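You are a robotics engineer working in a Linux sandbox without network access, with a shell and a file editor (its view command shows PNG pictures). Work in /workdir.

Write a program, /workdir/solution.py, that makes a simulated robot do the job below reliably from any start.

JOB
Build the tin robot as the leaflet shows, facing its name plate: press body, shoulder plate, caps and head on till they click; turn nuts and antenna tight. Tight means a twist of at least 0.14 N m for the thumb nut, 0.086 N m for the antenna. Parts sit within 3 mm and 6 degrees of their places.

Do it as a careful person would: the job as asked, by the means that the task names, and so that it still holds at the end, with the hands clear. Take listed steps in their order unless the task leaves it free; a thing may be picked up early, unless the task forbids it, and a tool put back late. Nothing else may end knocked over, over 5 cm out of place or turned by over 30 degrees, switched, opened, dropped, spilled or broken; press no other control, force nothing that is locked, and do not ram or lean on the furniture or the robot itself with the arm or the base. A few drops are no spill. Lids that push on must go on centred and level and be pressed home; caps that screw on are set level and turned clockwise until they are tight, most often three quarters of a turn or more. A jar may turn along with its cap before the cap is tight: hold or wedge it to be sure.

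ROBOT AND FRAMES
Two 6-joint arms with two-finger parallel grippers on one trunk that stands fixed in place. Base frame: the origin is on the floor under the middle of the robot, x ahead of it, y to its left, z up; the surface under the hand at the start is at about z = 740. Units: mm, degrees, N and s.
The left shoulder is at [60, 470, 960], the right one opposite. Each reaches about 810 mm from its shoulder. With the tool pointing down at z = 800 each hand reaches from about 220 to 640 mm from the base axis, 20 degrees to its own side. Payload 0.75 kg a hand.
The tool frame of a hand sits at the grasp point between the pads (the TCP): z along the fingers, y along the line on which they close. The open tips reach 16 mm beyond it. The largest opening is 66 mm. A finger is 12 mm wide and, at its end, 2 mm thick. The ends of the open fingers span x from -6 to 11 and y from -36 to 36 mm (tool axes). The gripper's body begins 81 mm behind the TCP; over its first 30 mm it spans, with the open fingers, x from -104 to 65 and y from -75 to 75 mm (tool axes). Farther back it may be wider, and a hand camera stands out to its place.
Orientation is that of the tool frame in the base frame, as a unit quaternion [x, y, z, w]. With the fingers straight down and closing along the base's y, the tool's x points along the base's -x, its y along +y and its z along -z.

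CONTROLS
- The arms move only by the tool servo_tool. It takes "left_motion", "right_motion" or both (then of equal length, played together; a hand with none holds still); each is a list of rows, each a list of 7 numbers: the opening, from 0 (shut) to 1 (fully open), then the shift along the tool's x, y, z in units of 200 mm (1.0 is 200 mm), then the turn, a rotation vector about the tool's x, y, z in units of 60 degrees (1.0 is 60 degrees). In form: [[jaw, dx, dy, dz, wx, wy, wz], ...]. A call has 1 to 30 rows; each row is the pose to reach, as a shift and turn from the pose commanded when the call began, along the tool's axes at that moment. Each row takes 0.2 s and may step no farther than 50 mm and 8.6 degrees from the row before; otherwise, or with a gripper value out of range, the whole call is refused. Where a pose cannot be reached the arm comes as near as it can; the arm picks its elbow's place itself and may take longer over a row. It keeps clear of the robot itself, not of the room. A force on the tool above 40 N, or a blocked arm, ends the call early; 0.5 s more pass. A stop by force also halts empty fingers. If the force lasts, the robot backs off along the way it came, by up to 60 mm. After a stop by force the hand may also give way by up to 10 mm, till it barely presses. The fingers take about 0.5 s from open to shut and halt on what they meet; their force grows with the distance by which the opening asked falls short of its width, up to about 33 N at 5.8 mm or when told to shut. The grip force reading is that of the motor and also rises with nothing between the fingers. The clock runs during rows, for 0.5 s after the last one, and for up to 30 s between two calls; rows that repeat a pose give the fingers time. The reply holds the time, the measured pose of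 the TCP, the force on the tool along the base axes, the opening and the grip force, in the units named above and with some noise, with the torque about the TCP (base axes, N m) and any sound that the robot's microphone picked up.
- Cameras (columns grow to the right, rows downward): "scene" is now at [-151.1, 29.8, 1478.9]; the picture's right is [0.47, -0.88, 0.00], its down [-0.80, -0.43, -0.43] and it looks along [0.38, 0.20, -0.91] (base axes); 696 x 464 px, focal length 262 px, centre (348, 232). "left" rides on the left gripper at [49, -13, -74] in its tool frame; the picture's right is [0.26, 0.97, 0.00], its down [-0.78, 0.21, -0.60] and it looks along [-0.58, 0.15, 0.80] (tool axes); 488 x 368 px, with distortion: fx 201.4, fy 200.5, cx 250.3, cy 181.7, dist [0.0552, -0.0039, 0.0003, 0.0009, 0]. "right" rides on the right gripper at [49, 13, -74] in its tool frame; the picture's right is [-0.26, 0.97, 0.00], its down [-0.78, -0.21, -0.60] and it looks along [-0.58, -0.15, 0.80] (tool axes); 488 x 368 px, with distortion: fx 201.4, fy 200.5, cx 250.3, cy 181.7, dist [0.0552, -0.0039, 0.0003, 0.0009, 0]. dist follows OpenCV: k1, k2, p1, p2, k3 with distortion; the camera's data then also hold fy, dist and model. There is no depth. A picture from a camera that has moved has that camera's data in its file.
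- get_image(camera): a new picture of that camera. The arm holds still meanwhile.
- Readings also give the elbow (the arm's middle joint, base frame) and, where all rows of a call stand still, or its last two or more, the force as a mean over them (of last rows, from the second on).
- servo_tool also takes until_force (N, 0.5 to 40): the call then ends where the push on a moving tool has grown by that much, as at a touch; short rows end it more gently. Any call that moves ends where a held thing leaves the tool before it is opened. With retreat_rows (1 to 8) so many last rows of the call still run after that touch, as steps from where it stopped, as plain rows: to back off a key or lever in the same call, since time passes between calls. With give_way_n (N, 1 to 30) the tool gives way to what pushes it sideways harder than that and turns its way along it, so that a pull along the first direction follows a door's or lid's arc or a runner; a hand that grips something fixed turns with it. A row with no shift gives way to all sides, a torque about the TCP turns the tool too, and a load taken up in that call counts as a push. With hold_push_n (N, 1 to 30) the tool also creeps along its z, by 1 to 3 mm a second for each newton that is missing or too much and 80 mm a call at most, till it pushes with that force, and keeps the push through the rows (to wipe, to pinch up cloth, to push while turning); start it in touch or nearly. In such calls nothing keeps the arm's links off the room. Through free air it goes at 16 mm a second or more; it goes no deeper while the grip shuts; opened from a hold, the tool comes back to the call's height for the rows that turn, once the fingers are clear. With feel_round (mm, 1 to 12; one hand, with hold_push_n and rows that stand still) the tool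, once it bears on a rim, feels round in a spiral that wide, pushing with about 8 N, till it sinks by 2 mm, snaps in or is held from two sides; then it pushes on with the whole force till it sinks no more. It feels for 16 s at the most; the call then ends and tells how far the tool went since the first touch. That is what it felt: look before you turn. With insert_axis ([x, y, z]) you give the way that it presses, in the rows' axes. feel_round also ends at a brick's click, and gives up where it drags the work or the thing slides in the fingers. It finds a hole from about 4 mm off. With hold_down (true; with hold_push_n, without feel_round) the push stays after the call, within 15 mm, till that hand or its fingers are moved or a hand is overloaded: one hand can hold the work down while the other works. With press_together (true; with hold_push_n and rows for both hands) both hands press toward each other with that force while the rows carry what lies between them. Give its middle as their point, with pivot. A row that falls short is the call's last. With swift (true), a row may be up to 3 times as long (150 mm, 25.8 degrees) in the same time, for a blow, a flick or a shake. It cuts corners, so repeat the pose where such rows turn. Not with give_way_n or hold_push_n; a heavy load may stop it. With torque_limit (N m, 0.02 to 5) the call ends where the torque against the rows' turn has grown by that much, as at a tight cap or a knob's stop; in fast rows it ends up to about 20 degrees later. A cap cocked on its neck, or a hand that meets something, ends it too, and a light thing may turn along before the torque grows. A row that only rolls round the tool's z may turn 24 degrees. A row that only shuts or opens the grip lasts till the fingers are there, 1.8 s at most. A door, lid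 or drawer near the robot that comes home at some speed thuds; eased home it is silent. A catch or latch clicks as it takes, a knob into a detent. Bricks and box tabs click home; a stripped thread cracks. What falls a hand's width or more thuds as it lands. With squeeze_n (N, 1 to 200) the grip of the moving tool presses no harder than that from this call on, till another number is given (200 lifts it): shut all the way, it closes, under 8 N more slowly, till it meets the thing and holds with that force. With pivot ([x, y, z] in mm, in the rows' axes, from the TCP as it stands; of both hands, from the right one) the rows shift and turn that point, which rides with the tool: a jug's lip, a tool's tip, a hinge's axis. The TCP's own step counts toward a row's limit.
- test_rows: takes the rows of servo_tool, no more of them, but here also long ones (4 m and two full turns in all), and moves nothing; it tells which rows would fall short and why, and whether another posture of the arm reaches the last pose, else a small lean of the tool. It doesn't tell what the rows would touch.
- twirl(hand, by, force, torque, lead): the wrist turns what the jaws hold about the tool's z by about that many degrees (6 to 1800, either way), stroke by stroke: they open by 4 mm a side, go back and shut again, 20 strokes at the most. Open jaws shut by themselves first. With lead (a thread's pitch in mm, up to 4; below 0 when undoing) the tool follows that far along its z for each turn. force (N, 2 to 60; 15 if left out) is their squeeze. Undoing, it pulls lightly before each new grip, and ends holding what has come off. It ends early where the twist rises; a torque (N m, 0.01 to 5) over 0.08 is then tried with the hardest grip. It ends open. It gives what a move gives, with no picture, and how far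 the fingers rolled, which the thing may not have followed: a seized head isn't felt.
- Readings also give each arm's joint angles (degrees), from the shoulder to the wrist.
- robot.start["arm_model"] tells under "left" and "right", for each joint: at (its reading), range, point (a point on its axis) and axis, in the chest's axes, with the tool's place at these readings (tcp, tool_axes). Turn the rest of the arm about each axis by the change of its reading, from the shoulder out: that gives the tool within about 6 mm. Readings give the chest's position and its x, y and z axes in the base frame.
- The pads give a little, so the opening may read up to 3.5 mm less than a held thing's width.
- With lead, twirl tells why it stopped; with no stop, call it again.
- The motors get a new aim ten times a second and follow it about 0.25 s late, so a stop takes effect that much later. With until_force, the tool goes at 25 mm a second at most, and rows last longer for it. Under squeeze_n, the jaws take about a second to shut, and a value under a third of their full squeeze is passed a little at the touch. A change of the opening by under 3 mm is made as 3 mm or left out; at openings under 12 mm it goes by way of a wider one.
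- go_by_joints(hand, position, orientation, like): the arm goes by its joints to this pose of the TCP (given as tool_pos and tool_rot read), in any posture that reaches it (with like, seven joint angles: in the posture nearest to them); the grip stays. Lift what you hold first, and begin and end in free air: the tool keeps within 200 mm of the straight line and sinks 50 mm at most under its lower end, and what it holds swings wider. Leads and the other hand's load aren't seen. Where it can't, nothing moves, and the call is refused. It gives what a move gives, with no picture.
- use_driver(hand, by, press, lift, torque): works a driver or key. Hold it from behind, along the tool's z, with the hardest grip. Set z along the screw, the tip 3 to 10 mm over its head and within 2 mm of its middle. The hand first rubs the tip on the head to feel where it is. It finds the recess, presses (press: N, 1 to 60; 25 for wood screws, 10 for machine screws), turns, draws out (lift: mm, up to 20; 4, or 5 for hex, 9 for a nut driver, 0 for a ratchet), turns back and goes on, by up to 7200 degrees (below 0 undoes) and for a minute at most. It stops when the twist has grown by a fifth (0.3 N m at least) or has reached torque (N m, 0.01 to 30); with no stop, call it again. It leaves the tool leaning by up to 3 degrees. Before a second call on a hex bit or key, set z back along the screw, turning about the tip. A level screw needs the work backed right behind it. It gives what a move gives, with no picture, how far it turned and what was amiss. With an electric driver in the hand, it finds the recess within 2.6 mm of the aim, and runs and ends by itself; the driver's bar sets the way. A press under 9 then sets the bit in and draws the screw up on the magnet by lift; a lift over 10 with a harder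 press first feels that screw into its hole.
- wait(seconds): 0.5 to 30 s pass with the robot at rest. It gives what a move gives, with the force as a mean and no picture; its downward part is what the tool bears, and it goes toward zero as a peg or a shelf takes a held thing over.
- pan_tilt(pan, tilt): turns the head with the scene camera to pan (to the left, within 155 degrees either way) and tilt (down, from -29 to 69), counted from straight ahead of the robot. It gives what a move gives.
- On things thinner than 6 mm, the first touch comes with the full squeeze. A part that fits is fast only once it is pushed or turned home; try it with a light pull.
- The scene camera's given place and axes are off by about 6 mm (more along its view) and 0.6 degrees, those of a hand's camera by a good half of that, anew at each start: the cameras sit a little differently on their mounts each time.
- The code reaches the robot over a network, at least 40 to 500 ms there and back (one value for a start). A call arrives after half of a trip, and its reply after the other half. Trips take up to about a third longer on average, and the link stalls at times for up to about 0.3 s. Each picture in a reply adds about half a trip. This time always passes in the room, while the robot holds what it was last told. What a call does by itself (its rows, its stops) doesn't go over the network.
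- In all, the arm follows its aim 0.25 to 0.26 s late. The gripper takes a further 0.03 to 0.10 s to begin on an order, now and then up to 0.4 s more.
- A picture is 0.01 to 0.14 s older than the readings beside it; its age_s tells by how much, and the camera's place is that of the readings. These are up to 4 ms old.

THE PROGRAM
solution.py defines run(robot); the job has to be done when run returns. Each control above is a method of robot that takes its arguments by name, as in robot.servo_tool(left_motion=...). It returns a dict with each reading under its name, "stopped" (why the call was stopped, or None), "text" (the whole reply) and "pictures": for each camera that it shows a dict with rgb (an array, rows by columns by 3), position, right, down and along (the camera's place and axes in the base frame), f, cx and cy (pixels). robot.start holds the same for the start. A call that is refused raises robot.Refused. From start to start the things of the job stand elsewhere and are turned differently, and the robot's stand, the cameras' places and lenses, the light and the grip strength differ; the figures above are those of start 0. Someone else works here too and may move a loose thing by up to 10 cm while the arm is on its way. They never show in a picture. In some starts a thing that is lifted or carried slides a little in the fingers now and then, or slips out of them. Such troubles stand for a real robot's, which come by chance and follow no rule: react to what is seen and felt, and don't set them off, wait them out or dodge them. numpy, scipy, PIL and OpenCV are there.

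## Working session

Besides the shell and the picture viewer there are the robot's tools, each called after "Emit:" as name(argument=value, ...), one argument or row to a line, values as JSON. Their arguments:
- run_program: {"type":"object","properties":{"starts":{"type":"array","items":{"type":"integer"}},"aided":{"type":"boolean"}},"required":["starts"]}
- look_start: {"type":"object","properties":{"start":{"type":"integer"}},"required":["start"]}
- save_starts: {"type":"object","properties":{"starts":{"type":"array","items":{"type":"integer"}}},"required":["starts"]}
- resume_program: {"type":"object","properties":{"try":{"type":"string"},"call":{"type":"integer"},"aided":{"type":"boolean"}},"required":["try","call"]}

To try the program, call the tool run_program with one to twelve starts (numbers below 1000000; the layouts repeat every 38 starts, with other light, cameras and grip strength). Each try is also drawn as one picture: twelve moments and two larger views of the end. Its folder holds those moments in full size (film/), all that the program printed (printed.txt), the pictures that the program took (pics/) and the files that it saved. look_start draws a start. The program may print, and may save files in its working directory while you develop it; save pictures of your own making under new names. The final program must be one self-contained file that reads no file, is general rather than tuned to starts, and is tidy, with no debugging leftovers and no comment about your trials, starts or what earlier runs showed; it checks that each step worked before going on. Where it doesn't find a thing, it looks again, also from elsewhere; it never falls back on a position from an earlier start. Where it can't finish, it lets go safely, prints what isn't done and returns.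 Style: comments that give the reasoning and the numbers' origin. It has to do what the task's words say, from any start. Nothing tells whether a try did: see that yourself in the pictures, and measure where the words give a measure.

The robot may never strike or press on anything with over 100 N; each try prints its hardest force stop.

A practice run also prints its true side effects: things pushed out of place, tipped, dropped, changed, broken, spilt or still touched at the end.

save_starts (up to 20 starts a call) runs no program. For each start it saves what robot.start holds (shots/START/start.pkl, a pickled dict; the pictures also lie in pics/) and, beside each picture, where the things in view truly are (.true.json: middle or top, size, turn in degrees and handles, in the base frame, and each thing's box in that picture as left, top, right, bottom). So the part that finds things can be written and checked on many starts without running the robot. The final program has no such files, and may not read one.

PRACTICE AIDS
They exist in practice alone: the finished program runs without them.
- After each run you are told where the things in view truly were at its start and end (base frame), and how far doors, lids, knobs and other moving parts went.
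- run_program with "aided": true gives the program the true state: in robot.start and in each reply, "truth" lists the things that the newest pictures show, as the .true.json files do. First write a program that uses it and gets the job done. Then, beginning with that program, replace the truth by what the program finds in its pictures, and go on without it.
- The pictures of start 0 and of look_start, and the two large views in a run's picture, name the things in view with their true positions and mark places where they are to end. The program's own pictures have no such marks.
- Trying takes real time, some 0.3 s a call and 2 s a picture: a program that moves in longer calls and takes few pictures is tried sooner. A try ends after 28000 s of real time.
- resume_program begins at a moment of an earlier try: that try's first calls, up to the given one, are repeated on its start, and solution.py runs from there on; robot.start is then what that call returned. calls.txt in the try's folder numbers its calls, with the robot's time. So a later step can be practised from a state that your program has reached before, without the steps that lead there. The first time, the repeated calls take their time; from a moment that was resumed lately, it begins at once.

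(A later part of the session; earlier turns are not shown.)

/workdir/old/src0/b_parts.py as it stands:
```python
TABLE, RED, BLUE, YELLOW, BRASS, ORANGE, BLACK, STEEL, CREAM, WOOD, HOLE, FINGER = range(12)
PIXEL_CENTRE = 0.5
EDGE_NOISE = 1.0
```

View /workdir/v/a.png

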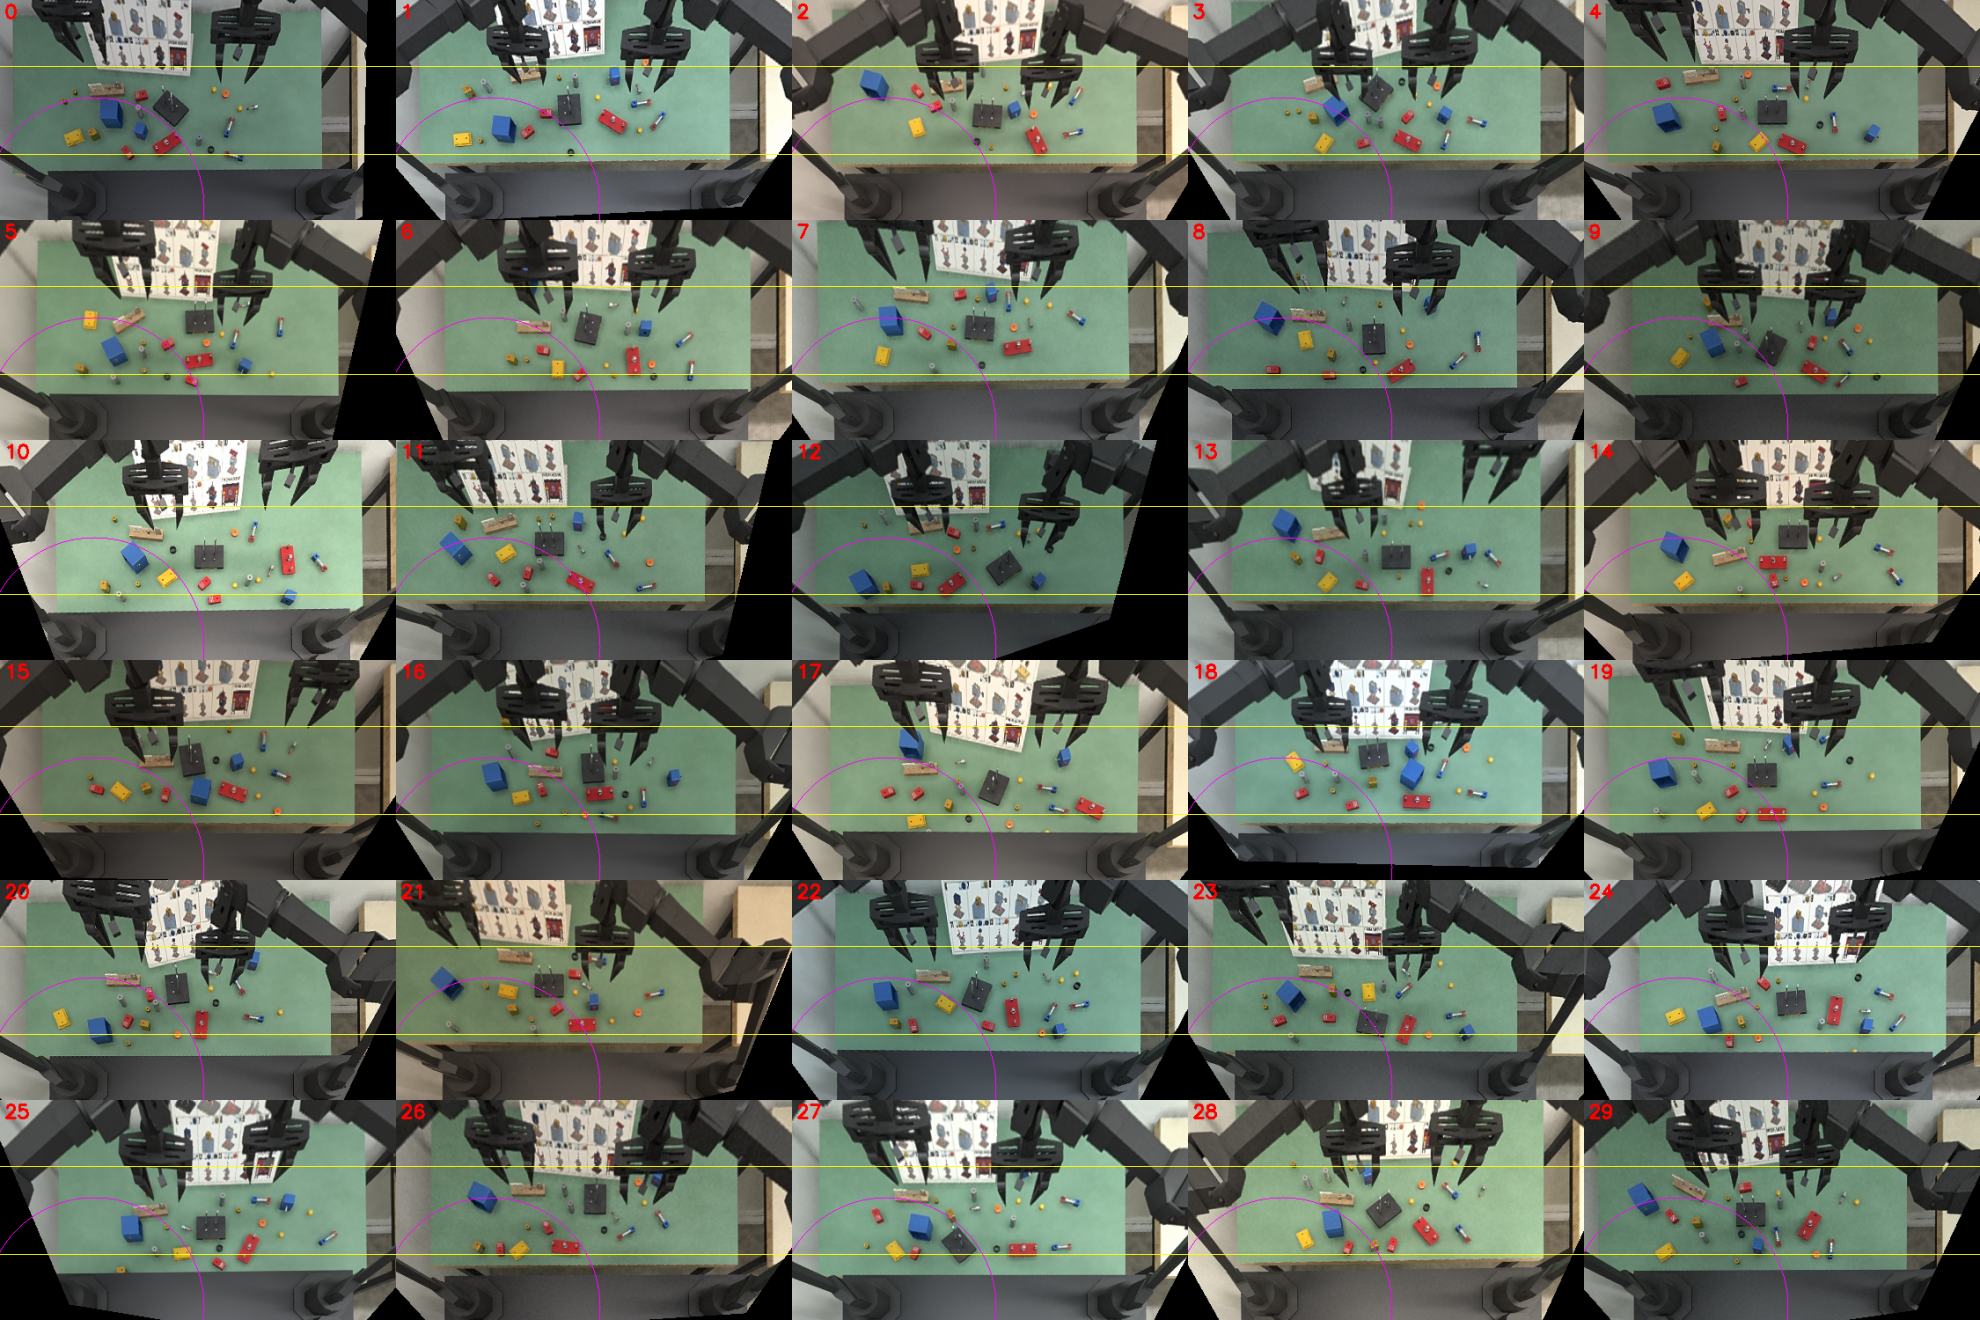

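```bash
cd /workdir && ls && wc -l src/*.py dev.py xp.py && cat src/a_geom.py src/b_parts.py
```

```text
__pycache__
dev.py
dimfit.py
dims.pkl
lib0.py
models.py
mont.py
old
pics
rebuild.py
runs
shots
solution.py
src
start0
topview.py
v
xp.py
  188 src/a_geom.py
   86 src/b_parts.py
  348 src/c_vision.py
  109 src/d_kin.py
  123 src/e_arm.py
   63 src/f_scene.py
   24 dev.py
   70 xp.py
 1011 total
import math

import cv2
import numpy as np
from scipy.spatial.transform import Rotation

# ---------------------------------------------------------------------------
# Poses: 4 x 4 matrices in mm; angles in degrees unless a name says otherwise.
# ---------------------------------------------------------------------------

X, Y, Z = np.eye(3)
RAD = math.pi / 180


def unit(v):
    return np.asarray(v, float) / (np.linalg.norm(v) + 1e-12)


def wrap(angle):
    return (angle + 180) % 360 - 180


def shift(x=0.0, y=0.0, z=0.0):
    T = np.eye(4)
    T[:3, 3] = x, y, z
    return T


def turn(axis, angle):
    T = np.eye(4)
    T[:3, :3] = cv2.Rodrigues(unit(axis) * (angle * RAD))[0]
    return T


def pose(position, axes):
    T = np.eye(4)
    T[:3, :3] = axes[:3, :3]
    T[:3, 3] = position
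    return T


def inv(T):
    return pose(-T[:3, :3].T @ T[:3, 3], T[:3, :3].T)


def apply(T, points):
    return np.asarray(points, float) @ T[:3, :3].T + T[:3, 3]


def from_step(d):
    """The pose for six numbers: a shift in mm and a rotation vector in degrees."""
    return pose(d[:3], cv2.Rodrigues(np.asarray(d[3:], float) * RAD)[0])


def to_step(T):
    return np.r_[T[:3, 3], Rotation.from_matrix(T[:3, :3]).as_rotvec(degrees=True)]


def adjoint(T):
    """Carries a small step from the frame T into the frame that T is given in."""
    R = T[:3, :3]
    A = np.zeros((6, 6))
    A[:3, :3] = A[3:, 3:] = R
    A[:3, 3:] = np.cross(T[:3, 3], R.T).T * RAD
    return A


def blend(A, B, t):
    return A @ from_step(t * to_step(inv(A) @ B))


def heading(v):
    return math.degrees(math.atan2(v[1], v[0]))


def angle_between(a, b):
    return math.degrees(math.acos(np.clip(unit(a) @ unit(b), -1, 1)))


# ---------------------------------------------------------------------------
# Shapes: a part is a union of convex solids, with flat marks on their faces.
# ---------------------------------------------------------------------------

def circle(r, n=24):
    a = (np.arange(n) + 0.5) * 2 * math.pi / n
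    # The polygon is a little larger than the circle, so that their mean widths agree.
    return np.c_[np.cos(a), np.sin(a)] * r * (math.pi / n) / math.sin(math.pi / n)


def rect(w, d, r=0.0):
    signs = [(1, 1), (-1, 1), (-1, -1), (1, -1)]
    if r <= 0:
        return np.array(signs) * [w / 2, d / 2]
    return np.array([[sx * (w / 2 - r) + r * math.cos(a), sy * (d / 2 - r) + r * math.sin(a)]
                     for k, (sx, sy) in enumerate(signs) for a in (k * 90 + np.array([0, 30, 60, 90])) * RAD])


class Solid:
    """A convex solid, lofted through level outlines [(z, points), ...] from the bottom up.

    `outline` and `crease` tell how much its outline and its inner edges count in a fit."""

    def __init__(self, levels, colour, at=np.eye(4), crease=0.5, outline=1.0, hides=True):
        self.colour, self.hides = colour, hides
        V = apply(at, np.concatenate([np.c_[p, np.full(len(p), z)] for z, p in levels]))
        m, n = len(levels), len(levels[0][1])
        faces = [[i * n + k, i * n + (k + 1) % n, (i + 1) * n + (k + 1) % n, (i + 1) * n + k]
                 for i in range(m - 1) for k in range(n)]
        faces += [list(range(n))[::-1], list(range((m - 1) * n, m * n))]
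        normals = np.array([unit(np.cross(V[f], V[f[1:] + f[:1]]).sum(0)) for f in faces])
        normals *= np.sign(np.linalg.det(at))
        self.vertices, self.faces = V, faces
        self.planes = np.c_[normals, -(V @ normals.T).max(0)]
        sides = {}
        for j, f in enumerate(faces):
            for a, b in zip(f, f[1:] + f[:1]):
                sides.setdefault((min(a, b), max(a, b)), []).append(j)
        self.ends = V[np.array(list(sides))]
        self.sides = self.planes[np.array(list(sides.values()))]
        sharp = (self.sides[:, 0, :3] * self.sides[:, 1, :3]).sum(1) < math.cos(50 * RAD)
        self.weights = np.c_[np.full(len(sharp), outline), crease * sharp]


class Mark:
    """A hole or a printed figure on a face: a convex outline in the x-y plane of `at`, seen from +z."""

    def __init__(self, points, colour, at, weight=1.0):
        self.colour = colour
        self.vertices = apply(at, np.c_[points, np.zeros(len(points))])
        self.ends = np.stack([self.vertices, np.roll(self.vertices, -1, 0)], 1)
        # Its plane is put 15 mm out, so that it only counts when it is not seen at a grazing angle.
        self.sides = np.tile(np.r_[at[:3, 2], -at[:3, 2] @ at[:3, 3] - 15], (len(points), 2, 1))
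        self.weights = np.tile([0, weight], (len(points), 1))


def box(w, d, z0, z1, colour, x=0.0, y=0.0, corner=0.0, **kw):
    outline = rect(w, d, corner) + [x, y]
    return Solid([(z0, outline), (z1, outline)], colour, **kw)


def lathe(profile, colour, x=0.0, y=0.0, n=24, **kw):
    return Solid([(z, circle(r, n) + [x, y]) for z, r in profile], colour, **kw)


def rod(diameter, z0, z1, colour, x=0.0, y=0.0, **kw):
    return lathe([(z0, diameter / 2), (z1, diameter / 2)], colour, x, y, **kw)


def ball(diameter, z, colour, **kw):
    a = np.array([-75, -45, -15, 15, 45, 75]) * RAD
    return lathe(list(zip(z + 0.51 * diameter * np.sin(a), 0.51 * diameter * np.cos(a))), colour, n=12, **kw)


class Shape:
    def __init__(self, *items):
        self.solids = [s for s in items if isinstance(s, Solid) and s.hides]
        self.vertices = np.concatenate([s.vertices for s in items])
        self.low, self.high = self.vertices.min(0), self.vertices.max(0)
        self.centre = (self.low + self.high) / 2
        self.radius = np.linalg.norm(self.vertices - self.centre, axis=1).max()
        self.planes = np.concatenate([s.planes for s in self.solids])
        self.first_planes = np.cumsum([0] + [len(s.planes) for s in self.solids[:-1]])
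        self.solid_colours = np.array([s.colour for s in self.solids])
        self.ends, self.sides, self.weights = (np.concatenate([getattr(s, k) for s in items])
                                               for k in ('ends', 'sides', 'weights'))
        each = [len(s.ends) for s in items]
        self.middles = np.repeat([s.vertices.mean(0) for s in items], each, axis=0)
        self.colours = np.repeat([s.colour for s in items], each)
        self.printed = np.repeat([isinstance(s, Mark) for s in items], each)

    def edge_weights(self, eye):
        facing = self.sides @ np.r_[eye, 1] > 0
        return self.weights[:, 0] * (facing[:, 0] != facing[:, 1]) + self.weights[:, 1] * facing.all(1)

    def cast(self, eye, rays, margin=0.0):
        """For unit rays from the eye: the distance to the first solid (inf if none) and its colour."""
        depth, colour = np.full(len(rays), np.inf), np.zeros(len(rays), int)
        to_centre = self.centre - eye
        near = np.flatnonzero(to_centre @ to_centre - (rays @ to_centre) ** 2 < (self.radius + abs(margin)) ** 2)
        if len(near):
            rate = rays[near] @ self.planes[:, :3].T
            rate[np.abs(rate) < 1e-9] = 1e-9
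            t = (margin - self.planes @ np.r_[eye, 1]) / rate
            enter = np.maximum.reduceat(np.where(rate < 0, t, 0), self.first_planes, axis=1)
            leave = np.minimum.reduceat(np.where(rate > 0, t, np.inf), self.first_planes, axis=1)
            enter[enter >= leave] = np.inf
            depth[near], colour[near] = enter.min(1), self.solid_colours[enter.argmin(1)]
        return depth, colour


# ---------------------------------------------------------------------------
# The parts, as measured in close pictures. Each frame has its origin in the
# middle of the part's bottom, z up, the robot's front toward -y and its key
# side toward +x. Outlines are up to 0.8 mm under size, as the edges are bevelled.
# ---------------------------------------------------------------------------

TABLE, RED, BLUE, YELLOW, BRASS, ORANGE, BLACK, STEEL, CREAM, WOOD, HOLE, FINGER = range(12)
TABLE_Z = 740.0
PIXEL_CENTRE = 0.5
EDGE_NOISE = 1.0
SWELL, SLIDE = 0.4, 0.15
FRONT, REAR, RIGHT, LEFT, UNDER = turn(X, 90), turn(X, -90), turn(Y, 90), turn(Y, -90), turn(X, 180)
BOTH = (-1, 1)


def hole(diameter, x, y, z, weight=1.0):
    return Mark(circle(diameter / 2, 16), HOLE, shift(x, y, z), weight)


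def wall(w, d, z0, z1, x, y):
    return box(w, d, z0, z1, BLUE, x, y, crease=0, outline=0)


def claw():
    a = np.array([-50, -20, 20, 60, 90, 120, 160, 200, 230]) * RAD
    outline = np.c_[np.cos(a), np.sin(a)] * 13.8 + [0, -65.4]
    return Solid([(5, outline), (11, outline)], RED, crease=0, outline=0.3)


def dome(radius, z0, z1):
    a = np.array([0, 20, 40, 60, 80]) * RAD
    return [(0, radius)] + list(zip(z0 + (z1 - z0) * np.sin(a), radius * np.cos(a)))


def finger(side):
    """A finger with its pad at y = 0, in the tool's axes: a wedge, the bulge of its hinge, and its root."""
    mirror = np.diag([1.0, side, 1, 1])

    def section(x0, x1, y0, y1):
        return np.array([[x1, y1], [x0, y1], [x0, y0], [x1, y0]])

    root = section(-23, 24, 7.3, 25.8)
    return Shape(Solid([(-55, section(-26, 23, 6.8, 31)), (16.2, section(-1.3, 8.6, 0, 1.8))], FINGER, mirror, crease=0),
                 rod(19, 12, 25.8, FINGER, at=mirror @ shift(18, 0, -49.5) @ REAR, n=20, crease=0),
                 Solid([(-85, root), (-55, root)], FINGER, mirror, crease=0, outline=0))


FINGERS = {side: finger(side) for side in BOTH}
PALM = Shape(box(169, 150, -150, -81, FINGER, x=-19.5))
SHAPES = {
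    'stand': Shape(box(129.1, 99.2, 2.5, 14.7, BLACK, corner=2, crease=0.3),
                   *[rod(5.6, 15, 100, STEEL, s * 22, 6, n=12) for s in BOTH],
                   *[rod(4.5, 15, 24, STEEL, s * 22, -18, n=12, outline=0.5) for s in BOTH]),
    'foot': Shape(box(31.4, 56.4, 0.6, 16, RED, corner=4.7), hole(7, 0, 11.6, 16),
                  *[Mark(rect(22, 3), STEEL, shift(0, y, 16.3)) for y in (-9, -15, -21)]),
    'leg': Shape(rod(24, 0.5, 46, STEEL, crease=1), hole(6.7, 0, 0, 46)),
    'hip': Shape(box(80, 56, 0, 4.3, YELLOW, corner=1), box(69, 45.1, 4.3, 11, YELLOW),
                 *[hole(6.7, s * 22, 0, 11) for s in BOTH]),
    'nut': Shape(rod(19.4, 0.4, 14, BRASS), hole(6.5, 0, 0, 14)),
    'body': Shape(box(80, 56, 0, 72, BLUE, corner=3, hides=False), wall(74, 50, 26, 29, 0, 0),
                  *[wall(78, 3, 0, 72, 0, s * 26.4) for s in BOTH], *[wall(3, 54, 0, 72, s * 38.4, 0) for s in BOTH],
                  Mark(rect(12.6, 12.6), BRASS, shift(40, 3.6, 47.5) @ RIGHT),
                  Mark(rect(72.7, 49.5), BLUE, shift(0, 0, 72), 0.5), Mark(rect(72.7, 49.5), BLUE, UNDER, 0.5)),
    'motor': Shape(box(35.2, 25.3, 0.2, 34, BRASS), Mark(np.array([[2, -6], [14.2, 0], [2, 6]]), RED, shift(0, 0, 34)),
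                   Mark(rect(5.7, 5.7), HOLE, shift(17.7, 0, 18.5) @ RIGHT)),
    'key': Shape(box(25.4, 36, -1.9, 1.9, STEEL, corner=9.4, at=FRONT), box(42, 3.6, -1.8, 1.8, STEEL, x=-33.7)),
    'panel': Shape(box(55.8, 3.8, 0, 35.2, CREAM),
                   *[Mark(circle(6.5, 16), CREAM, shift(s * 9.7, -2, 22.4) @ FRONT, 0.5) for s in BOTH]),
    'rack': Shape(box(149.8, 44, 0, 14, WOOD, corner=1), box(7.5, 13.6, 14, 26.6, WOOD, 12.2, crease=0.2, outline=0.3)),
    'shoulder': Shape(box(124, 56, 6.2, 11.8, RED, corner=5), box(72, 48, 0, 6.2, RED, outline=0.3, crease=0),
                      *[box(8, 8, 11.8, 27.6, STEEL, s * 51) for s in BOTH],
                      *[rod(5.2, 27.6, 35.4, STEEL, s * 51, n=12) for s in BOTH],
                      rod(18.5, 11.8, 21.1, STEEL), box(11.8, 11.8, 21.1, 32.8, STEEL)),
    'arm': Shape(box(20.8, 22.7, 0, 15.8, BLUE, corner=2.8), Mark(rect(8.9, 8.9), HOLE, shift(0, 0, 15.8)),
                 rod(14.3, 11.4, 54, STEEL, at=shift(0, 0, 8) @ FRONT, n=12, outline=0.4, crease=0), claw()),
    'cap': Shape(lathe(dome(10.5, 8.4, 15.8), YELLOW, crease=0)),
    'ring': Shape(rod(29.8, 0.6, 10, BLACK), Mark(circle(10), BLACK, shift(0, 0, 10))),
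    'head': Shape(box(47.8, 41.6, 0, 37, BLUE, corner=4.5), rod(5.3, 37, 54.8, STEEL, n=12),
                  *[rod(13.1, 23.9, 26.9, RED, at=shift(0, 0, 20.3) @ side, n=16) for side in (LEFT, RIGHT)],
                  Mark(rect(12.6, 12.6), HOLE, UNDER, 0.5)),
    'crown': Shape(lathe([(0, 15.7), (8.4, 15.7), (10, 13.8)], ORANGE), hole(6.1, 0, 0, 10)),
    'antenna': Shape(rod(16, 0, 14, STEEL), rod(3, 14, 38, STEEL, n=8, crease=0), ball(9.2, 41, RED),
                     Mark(circle(3, 16), HOLE, UNDER)),
}
```

```bash
cd /workdir && cat src/c_vision.py
```

```text
# ---------------------------------------------------------------------------
# Pictures and colours.
# ---------------------------------------------------------------------------

def ramp(x, zero, one):
    return np.clip((x - zero) / (one - zero), 0, 1)


class Picture:
    """One camera picture. Colours are judged against the green table, which takes out the camera's cast."""

    def __init__(self, data, table_tint=None):
        self.rgb = np.asarray(data['rgb'], np.float32)
        self.height, self.width = self.rgb.shape[:2]
        self.f = np.array([data['f'], data.get('fy', data['f'])])
        self.c = np.array([data['cx'], data['cy']]) - PIXEL_CENTRE
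        self.dist = np.array(data.get('dist', np.zeros(5)), float)
        axes = np.c_[data['right'], data['down'], data['along']]
        self.read = pose(data['position'], Rotation.from_matrix(axes).as_matrix())
        logs = np.log(cv2.GaussianBlur(self.rgb, (0, 0), 0.6) + 12)
        tint = np.dstack([logs[..., 0] - logs[..., 1], logs[..., 2] - logs[..., 1], logs.mean(2)])
        some = tint[::4, ::4].reshape(-1, 3)
        green = some[(some[:, 0] + some[:, 1] < -0.2) & (np.abs(some[:, 0] - some[:, 1]) < 0.3) & (some[:, 2] > 4)]
        self.table_tint = np.median(green, axis=0) if len(green) > 300 or table_tint is None else table_tint
        self.tint = tint - self.table_tint
        self.maps = {}

    def project(self, P):
        xy = P[..., :2] / np.maximum(P[..., 2:], 1)
        r2 = np.minimum((xy * xy).sum(-1, keepdims=True), 4)
        k1, k2, p1, p2, k3 = self.dist
        skew = 2 * xy * (xy @ [p2, p1])[..., None] + r2 * [p2, p1]
        return (xy * (1 + r2 * (k1 + r2 * (k2 + r2 * k3))) + skew) * self.f + self.c

    def rays(self, uv):
        uv = np.asarray(uv, float).reshape(-1, 2)
        P = np.c_[(uv - self.c) / self.f, np.ones(len(uv))] * 100
        for _ in range(5):
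            P[:, :2] -= (self.project(P) - uv) / self.f * 85
        return P / np.linalg.norm(P, axis=1, keepdims=True)

    def inside(self, uv, border=3):
        return ((uv >= border) & (uv < [self.width - 1 - border, self.height - 1 - border])).all(-1)

    def likeness(self, colour):
        """How much each pixel looks like the colour, from 0 to 1."""
        if colour not in self.maps:
            self.maps[colour] = colour_likeness(colour, *np.moveaxis(self.tint, 2, 0)).astype(np.float32)
        return self.maps[colour]

    def look_up(self, colours, uv):
        """The likeness at rows of points, each row with its own colour."""
        out = np.zeros(uv.shape[:-1], np.float32)
        for colour in np.unique(colours):
            rows = colours == colour
            out[rows] = sample(self.likeness(colour), uv[rows])
        return out


def sample(image, uv):
    flat = uv.reshape(len(uv), -1, 2).astype(np.float32)
    out = cv2.remap(image, flat, None, cv2.INTER_LINEAR, borderMode=cv2.BORDER_REPLICATE)
    return out.reshape(uv.shape[:-1] + image.shape[2:])


def colour_likeness(colour, red, blue, light):
    """red and blue are the logarithms of R/G and B/G, light that of the brightness; the table has 0, 0, 0."""
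    if colour == RED:
        return ramp(red, 0.3, 0.7) * ramp(blue, -0.3, -0.05)
    if colour == BLUE:
        return ramp(blue - red, 0.15, 0.5) * ramp(blue, 0.1, 0.3)
    if colour in (YELLOW, BRASS):
        return ramp(red - blue, 0.2, 0.6) * ramp(blue, 0.05, -0.2)
    if colour == ORANGE:
        return ramp(red, 0.35, 0.6) * ramp(blue, 0.0, -0.25)
    if colour in (BLACK, FINGER):
        return ramp(light, -0.25, -0.7) * ramp(red + blue, 0.05, 0.2) * ramp(np.abs(red - blue), 0.4, 0.2)
    if colour == HOLE:
        return ramp(light, -0.1, -0.9)
    if colour == STEEL:
        return ramp(red + blue, 0.08, 0.25) * ramp(np.abs(red - blue), 0.3, 0.15) * ramp(light, -1.0, -0.6)
    if colour == CREAM:
        return ramp(red, 0.08, 0.18) * ramp(red, 0.36, 0.28) * ramp(light, -0.4, -0.1)
    if colour == WOOD:
        return ramp(red, 0.2, 0.33) * ramp(red, 0.75, 0.6) * ramp(blue, 0.12, 0.02) * ramp(blue, -0.5, -0.35)
    return ramp(np.hypot(red, blue), 0.2, 0.08) * ramp(light, -1.3, -0.9)


# ---------------------------------------------------------------------------
# Fitting shapes to pictures. Every pose that is not known exactly is a Guess
# in a Belief; a Sighting ties a shape to a picture through a chain of
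# poses. The fit moves the guesses till the shapes' edges lie on the picture's.
# ---------------------------------------------------------------------------

class Guess:
    """An uncertain pose. Its errors are small steps in its own frame."""

    def __init__(self, T):
        self.value = T.copy()

    def link(self):
        return self.value, np.eye(6)

    def move(self, step):
        self.value = self.value @ from_step(step)

    def away_from(self, value):
        return to_step(inv(value) @ self.value)


class Back:
    """A link of a chain, gone through backward."""

    def __init__(self, link):
        self.link = link


def follow(chain):
    """The product of a chain of poses, and how it steps (in the chain's first frame) with each guess in it."""
    T, slopes = np.eye(4), []
    for link in chain:
        backward = isinstance(link, Back)
        link = link.link if backward else link
        if isinstance(link, np.ndarray):
            T = T @ (inv(link) if backward else link)
            continue
        own, slope = link.link()
        if backward:
            slopes.append((link, -adjoint(T) @ slope))
            T = T @ inv(own)
        else:
            T = T @ own
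            slopes.append((link, adjoint(T) @ slope))
    return T, slopes


class Sighting:
    """A shape in a picture. The chain leads from the camera to the shape. With weight 0 it only hides others."""

    def __init__(self, picture, shape, chain, weight=1.0):
        self.picture, self.shape, self.chain, self.weight = picture, shape, chain, weight
        self.points = np.zeros((0, 3))
        self.support = self.seen = 0.0

    def place(self):
        self.T = follow(self.chain)[0]
        self.eye = inv(self.T)[:3, 3]

    def cast(self, rays, margin=0.0):
        return self.shape.cast(self.eye, rays @ self.T[:3, :3], margin)

    def lay_points(self, others, spacing):
        """Spreads points along the edges that the camera can see, with the colours to expect on both sides."""
        picture, shape = self.picture, self.shape
        weights = shape.edge_weights(self.eye)
        edges = np.flatnonzero(weights)
        ends = apply(self.T, shape.ends[edges])
        ahead = ends[..., 2].min(1) > 10
        edges, ends = edges[ahead], picture.project(ends[ahead])
        lengths = np.linalg.norm(ends[:, 1] - ends[:, 0], axis=1) + 1e-9
        marks = np.arange(spacing / 2, lengths.sum(), spacing)
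        k = np.searchsorted(np.cumsum(lengths), marks)
        along = 1 - (np.cumsum(lengths)[k] - marks) / lengths[k]
        edges = edges[k]
        ways = shape.ends[edges, 1] - shape.ends[edges, 0]
        points = shape.ends[edges, 0] + along[:, None] * ways
        P = apply(self.T, points)
        uv = picture.project(P)
        tangents = picture.project(apply(self.T, points + 0.01 * ways)) - uv
        normals = tangents[:, ::-1] * [1, -1] / (np.linalg.norm(tangents, axis=1, keepdims=True) + 1e-12)
        inward = picture.project(apply(self.T, shape.middles[edges])) - uv
        normals *= np.where((normals * inward).sum(1) > 0, -1, 1)[:, None]
        distance = np.linalg.norm(P, axis=1)
        rays = np.concatenate([picture.rays(uv + d * normals) for d in (-1.5, 1.5)])
        depth, colour = np.full(len(rays), np.inf), np.full(len(rays), TABLE)
        keep = picture.inside(uv)
        for other in others:
            d, c = other.cast(rays)
            colour[d < depth] = c[d < depth]
            depth = np.minimum(depth, d)
            # A finger's outline is less sure than a part's, so points keep 1 mm clear of it.
            margin = 1.0 if other.shape.solid_colours[0] == FINGER and other is not self else -0.15
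            keep &= other.cast(P / distance[:, None], margin)[0] > distance - 0.3
        depth, colour = depth.reshape(2, -1), colour.reshape(2, -1)
        # Next to the outline of something nearer, the picture's edge would be that thing's.
        keep &= (depth > distance - 8).all(0) | (colour == shape.colours[edges]).all(0) & (depth > distance - 25).all(0)
        keep &= colour[1] != FINGER
        self.inner = np.where(shape.printed[edges] | np.isinf(depth[0]), shape.colours[edges], colour[0])[keep]
        self.outer = colour[1][keep]
        self.edges, self.along = edges[keep], along[keep]
        self.points, self.uv, self.normals = points[keep], uv[keep], normals[keep]
        self.weights = weights[self.edges] * self.weight * spacing / 3

    def find_edges(self, reach):
        """Looks across each point for the three likeliest edges: strong ones that part the right colours."""
        if not len(self.points):
            return
        steps = np.arange(-reach - 2, reach + 2.1, 0.5)
        across = self.uv[:, None] + steps[:, None] * self.normals[:, None]
        beside = (self.normals[:, ::-1] * [1, -1])[:, None]
        rgb = sum(sample(self.picture.rgb, across + d * beside) for d in (-1, 0, 1)) / 3
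        slope = np.linalg.norm(rgb[:, 5:-3] - rgb[:, 3:-5] + rgb[:, 6:-2] - rgb[:, 2:-6], axis=2) / 3
        inner, outer = (self.picture.look_up(c, across) for c in (self.inner, self.outer))
        parts = np.maximum(inner[:, :-8] - inner[:, 8:], 0) + np.maximum(outer[:, 8:] - outer[:, :-8], 0)
        fits = np.where((self.inner == self.outer)[:, None], 0.1 + 0.3 * (inner[:, :-8] + inner[:, 8:]),
                        0.1 + 0.9 * np.minimum(parts, 1))
        score = slope ** 2 / (slope ** 2 + 10 ** 2) * fits
        before, at, after = slope[:, :-2], slope[:, 1:-1], slope[:, 2:]
        score = score[:, 1:-1] * (at >= before) * (at > after) * (0.5 + 0.5 * at / (at.max(1, keepdims=True) + 1e-6))
        offsets = steps[5:-5] + 0.25 * (before - after) / np.minimum(before - 2 * at + after, -1e-6)
        best = np.argsort(-score, axis=1)[:, :3]
        self.scores = np.take_along_axis(score, best, 1)
        self.offsets = np.where(self.scores > 0, np.take_along_axis(offsets, best, 1), 0)

    def pull(self, width):
        """The normal equations for a step in the camera's frame; edges beyond `width` pixels fade out."""
        T, slopes = follow(self.chain)
        P = apply(T, self.points)
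        gaps = self.offsets - ((self.picture.project(P) - self.uv) * self.normals).sum(1)[:, None]
        odds = self.scores * np.exp(-0.5 * (gaps / width) ** 2)
        shares = odds / (odds.sum(1, keepdims=True) + 0.15)
        n = self.normals * self.picture.f / P[:, 2:]
        g = np.c_[n, -(n * P[:, :2]).sum(1) / P[:, 2]]
        # The last three columns stand for errors that all points share: a swollen outline and a small shift.
        J = np.c_[g, np.cross(P, g) * RAD, np.full(len(P), SWELL), self.normals * SLIDE]
        w = self.weights / max(EDGE_NOISE, 0.5 * width) ** 2
        self.shares = shares.sum(1)
        self.gaps = (shares * gaps).sum(1) / (self.shares + 1e-9)
        self.seen = self.weights.sum() / self.weight
        self.support = (self.weights * self.shares).sum() / self.weights.sum()
        H, b = (J.T * (w * self.shares)) @ J, J.T @ (w * self.shares * self.gaps)
        shared = H[:6, 6:] @ np.linalg.inv(H[6:, 6:] + np.eye(3))
        return H[:6, :6] - shared @ H[6:, :6], b[:6] - shared @ b[6:], slopes


def lay_out(sightings, spacing):
    for s in sightings:
        s.place()
    active = [s for s in sightings if s.weight]
    for s in active:
        s.lay_points([o for o in sightings if o.picture is s.picture], spacing)
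    return [s for s in active if len(s.points)]


class Belief:
    """A set of guesses with their joint covariance: a Kalman filter whose measurements are pictures."""

    def __init__(self, *pairs):
        self.slots, self.cov = {}, np.zeros((0, 0))
        for guess, spread in pairs:
            self.add(guess, spread)

    def add(self, guess, spread):
        self.slots[guess] = len(self.cov) + np.arange(len(spread))
        self.cov = np.pad(self.cov, (0, len(spread)))
        self.loosen(guess, spread)
        return guess

    def drop(self, guess):
        gone = self.slots.pop(guess, None)
        if gone is not None:
            self.cov = np.delete(np.delete(self.cov, gone, 0), gone, 1)
            self.slots = {g: k - len(gone) * (k[0] > gone[0]) for g, k in self.slots.items()}

    def loosen(self, guess, spread, keep=1.0):
        """Scales what is known of the guess by `keep` and adds fresh doubt."""
        k = self.slots[guess]
        self.cov[k] *= np.reshape(keep, (-1, 1))
        self.cov[:, k] *= keep
        self.cov[k, k] += np.square(spread) + 1e-8

    def rows(self, slopes):
        S = np.zeros((6, len(self.cov)))
        for guess, slope in slopes:
            if guess in self.slots:
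                S[:, self.slots[guess]] += slope
        return S

    def doubt(self, chain):
        """The covariance of a chain's product, as a step in its last frame."""
        T, slopes = follow(chain)
        S = adjoint(inv(T)) @ self.rows(slopes)
        return S @ self.cov @ S.T

    def save(self):
        return {g: g.value for g in self.slots}, dict(self.slots), self.cov.copy()

    def restore(self, saved):
        for guess, value in saved[0].items():
            guess.value = value
        self.slots, self.cov = dict(saved[1]), saved[2].copy()

    def fit(self, sightings, reaches):
        """Moves the guesses to fit the pictures, searching `reaches` pixels wide in turn.

        Returns how far they moved, in standard deviations."""
        before, firmness = {g: g.value for g in self.slots}, np.linalg.inv(self.cov)
        for reach in reaches:
            active = lay_out(sightings, 4 if reach > 4 else 2.5)
            for s in active:
                s.find_edges(reach)
            for width in np.geomspace(0.5 * reach, max(0.2 * reach, 0.9), 4):
                away = np.concatenate([g.away_from(value) for g, value in before.items()])
                H, b = firmness.copy(), -firmness @ away
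                for s in active:
                    own_H, own_b, slopes = s.pull(width)
                    S = self.rows(slopes)
                    H += S.T @ own_H @ S
                    b += S.T @ own_b
                step = np.linalg.solve(H, b)
                for guess, k in self.slots.items():
                    guess.move(step[k])
        self.cov = np.linalg.inv(H)
        self.cov = (self.cov + self.cov.T) / 2
        return math.sqrt((away + step) @ firmness @ (away + step))

    def pin(self, chain, T, spread):
        """Takes it as measured that the chain's product is T, to within the spread."""
        now, slopes = follow(chain)
        S = adjoint(inv(now)) @ self.rows(slopes)
        gain = self.cov @ S.T @ np.linalg.inv(S @ self.cov @ S.T + np.diag(np.square(spread)))
        step = gain @ to_step(inv(now) @ T)
        for guess, k in self.slots.items():
            guess.move(step[k])
        self.cov = self.cov - gain @ S @ self.cov


def best_shift(sightings, reach, step=2):
    """The shift in the picture that best puts the sightings' outlines between the right colours, and its merit."""
    active = lay_out(sightings, 4)
    if not active:
        return np.zeros(2), 0.0
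    picture = active[0].picture
    uv, normals, inner, outer = (np.concatenate([getattr(s, k) for s in active])
                                 for k in ('uv', 'normals', 'inner', 'outer'))
    use = np.flatnonzero(inner != outer)
    if not len(use):
        return np.zeros(2), 0.0
    use = use[::1 + len(use) // 150]
    grid = np.arange(-reach, reach + 1, step)
    shifts = np.stack(np.meshgrid(grid, grid), -1).reshape(-1, 2)
    within, without = (uv[use, None] + d * normals[use, None] + shifts for d in (-2.5, 2.5))
    merit = (picture.look_up(inner[use], within) - picture.look_up(inner[use], without)
             + picture.look_up(outer[use], without) - picture.look_up(outer[use], within)).mean(0) / 2
    best = np.argmax(merit * (1 - 0.15 * (shifts ** 2).sum(1) / reach ** 2))
    return shifts[best], float(merit[best])
```

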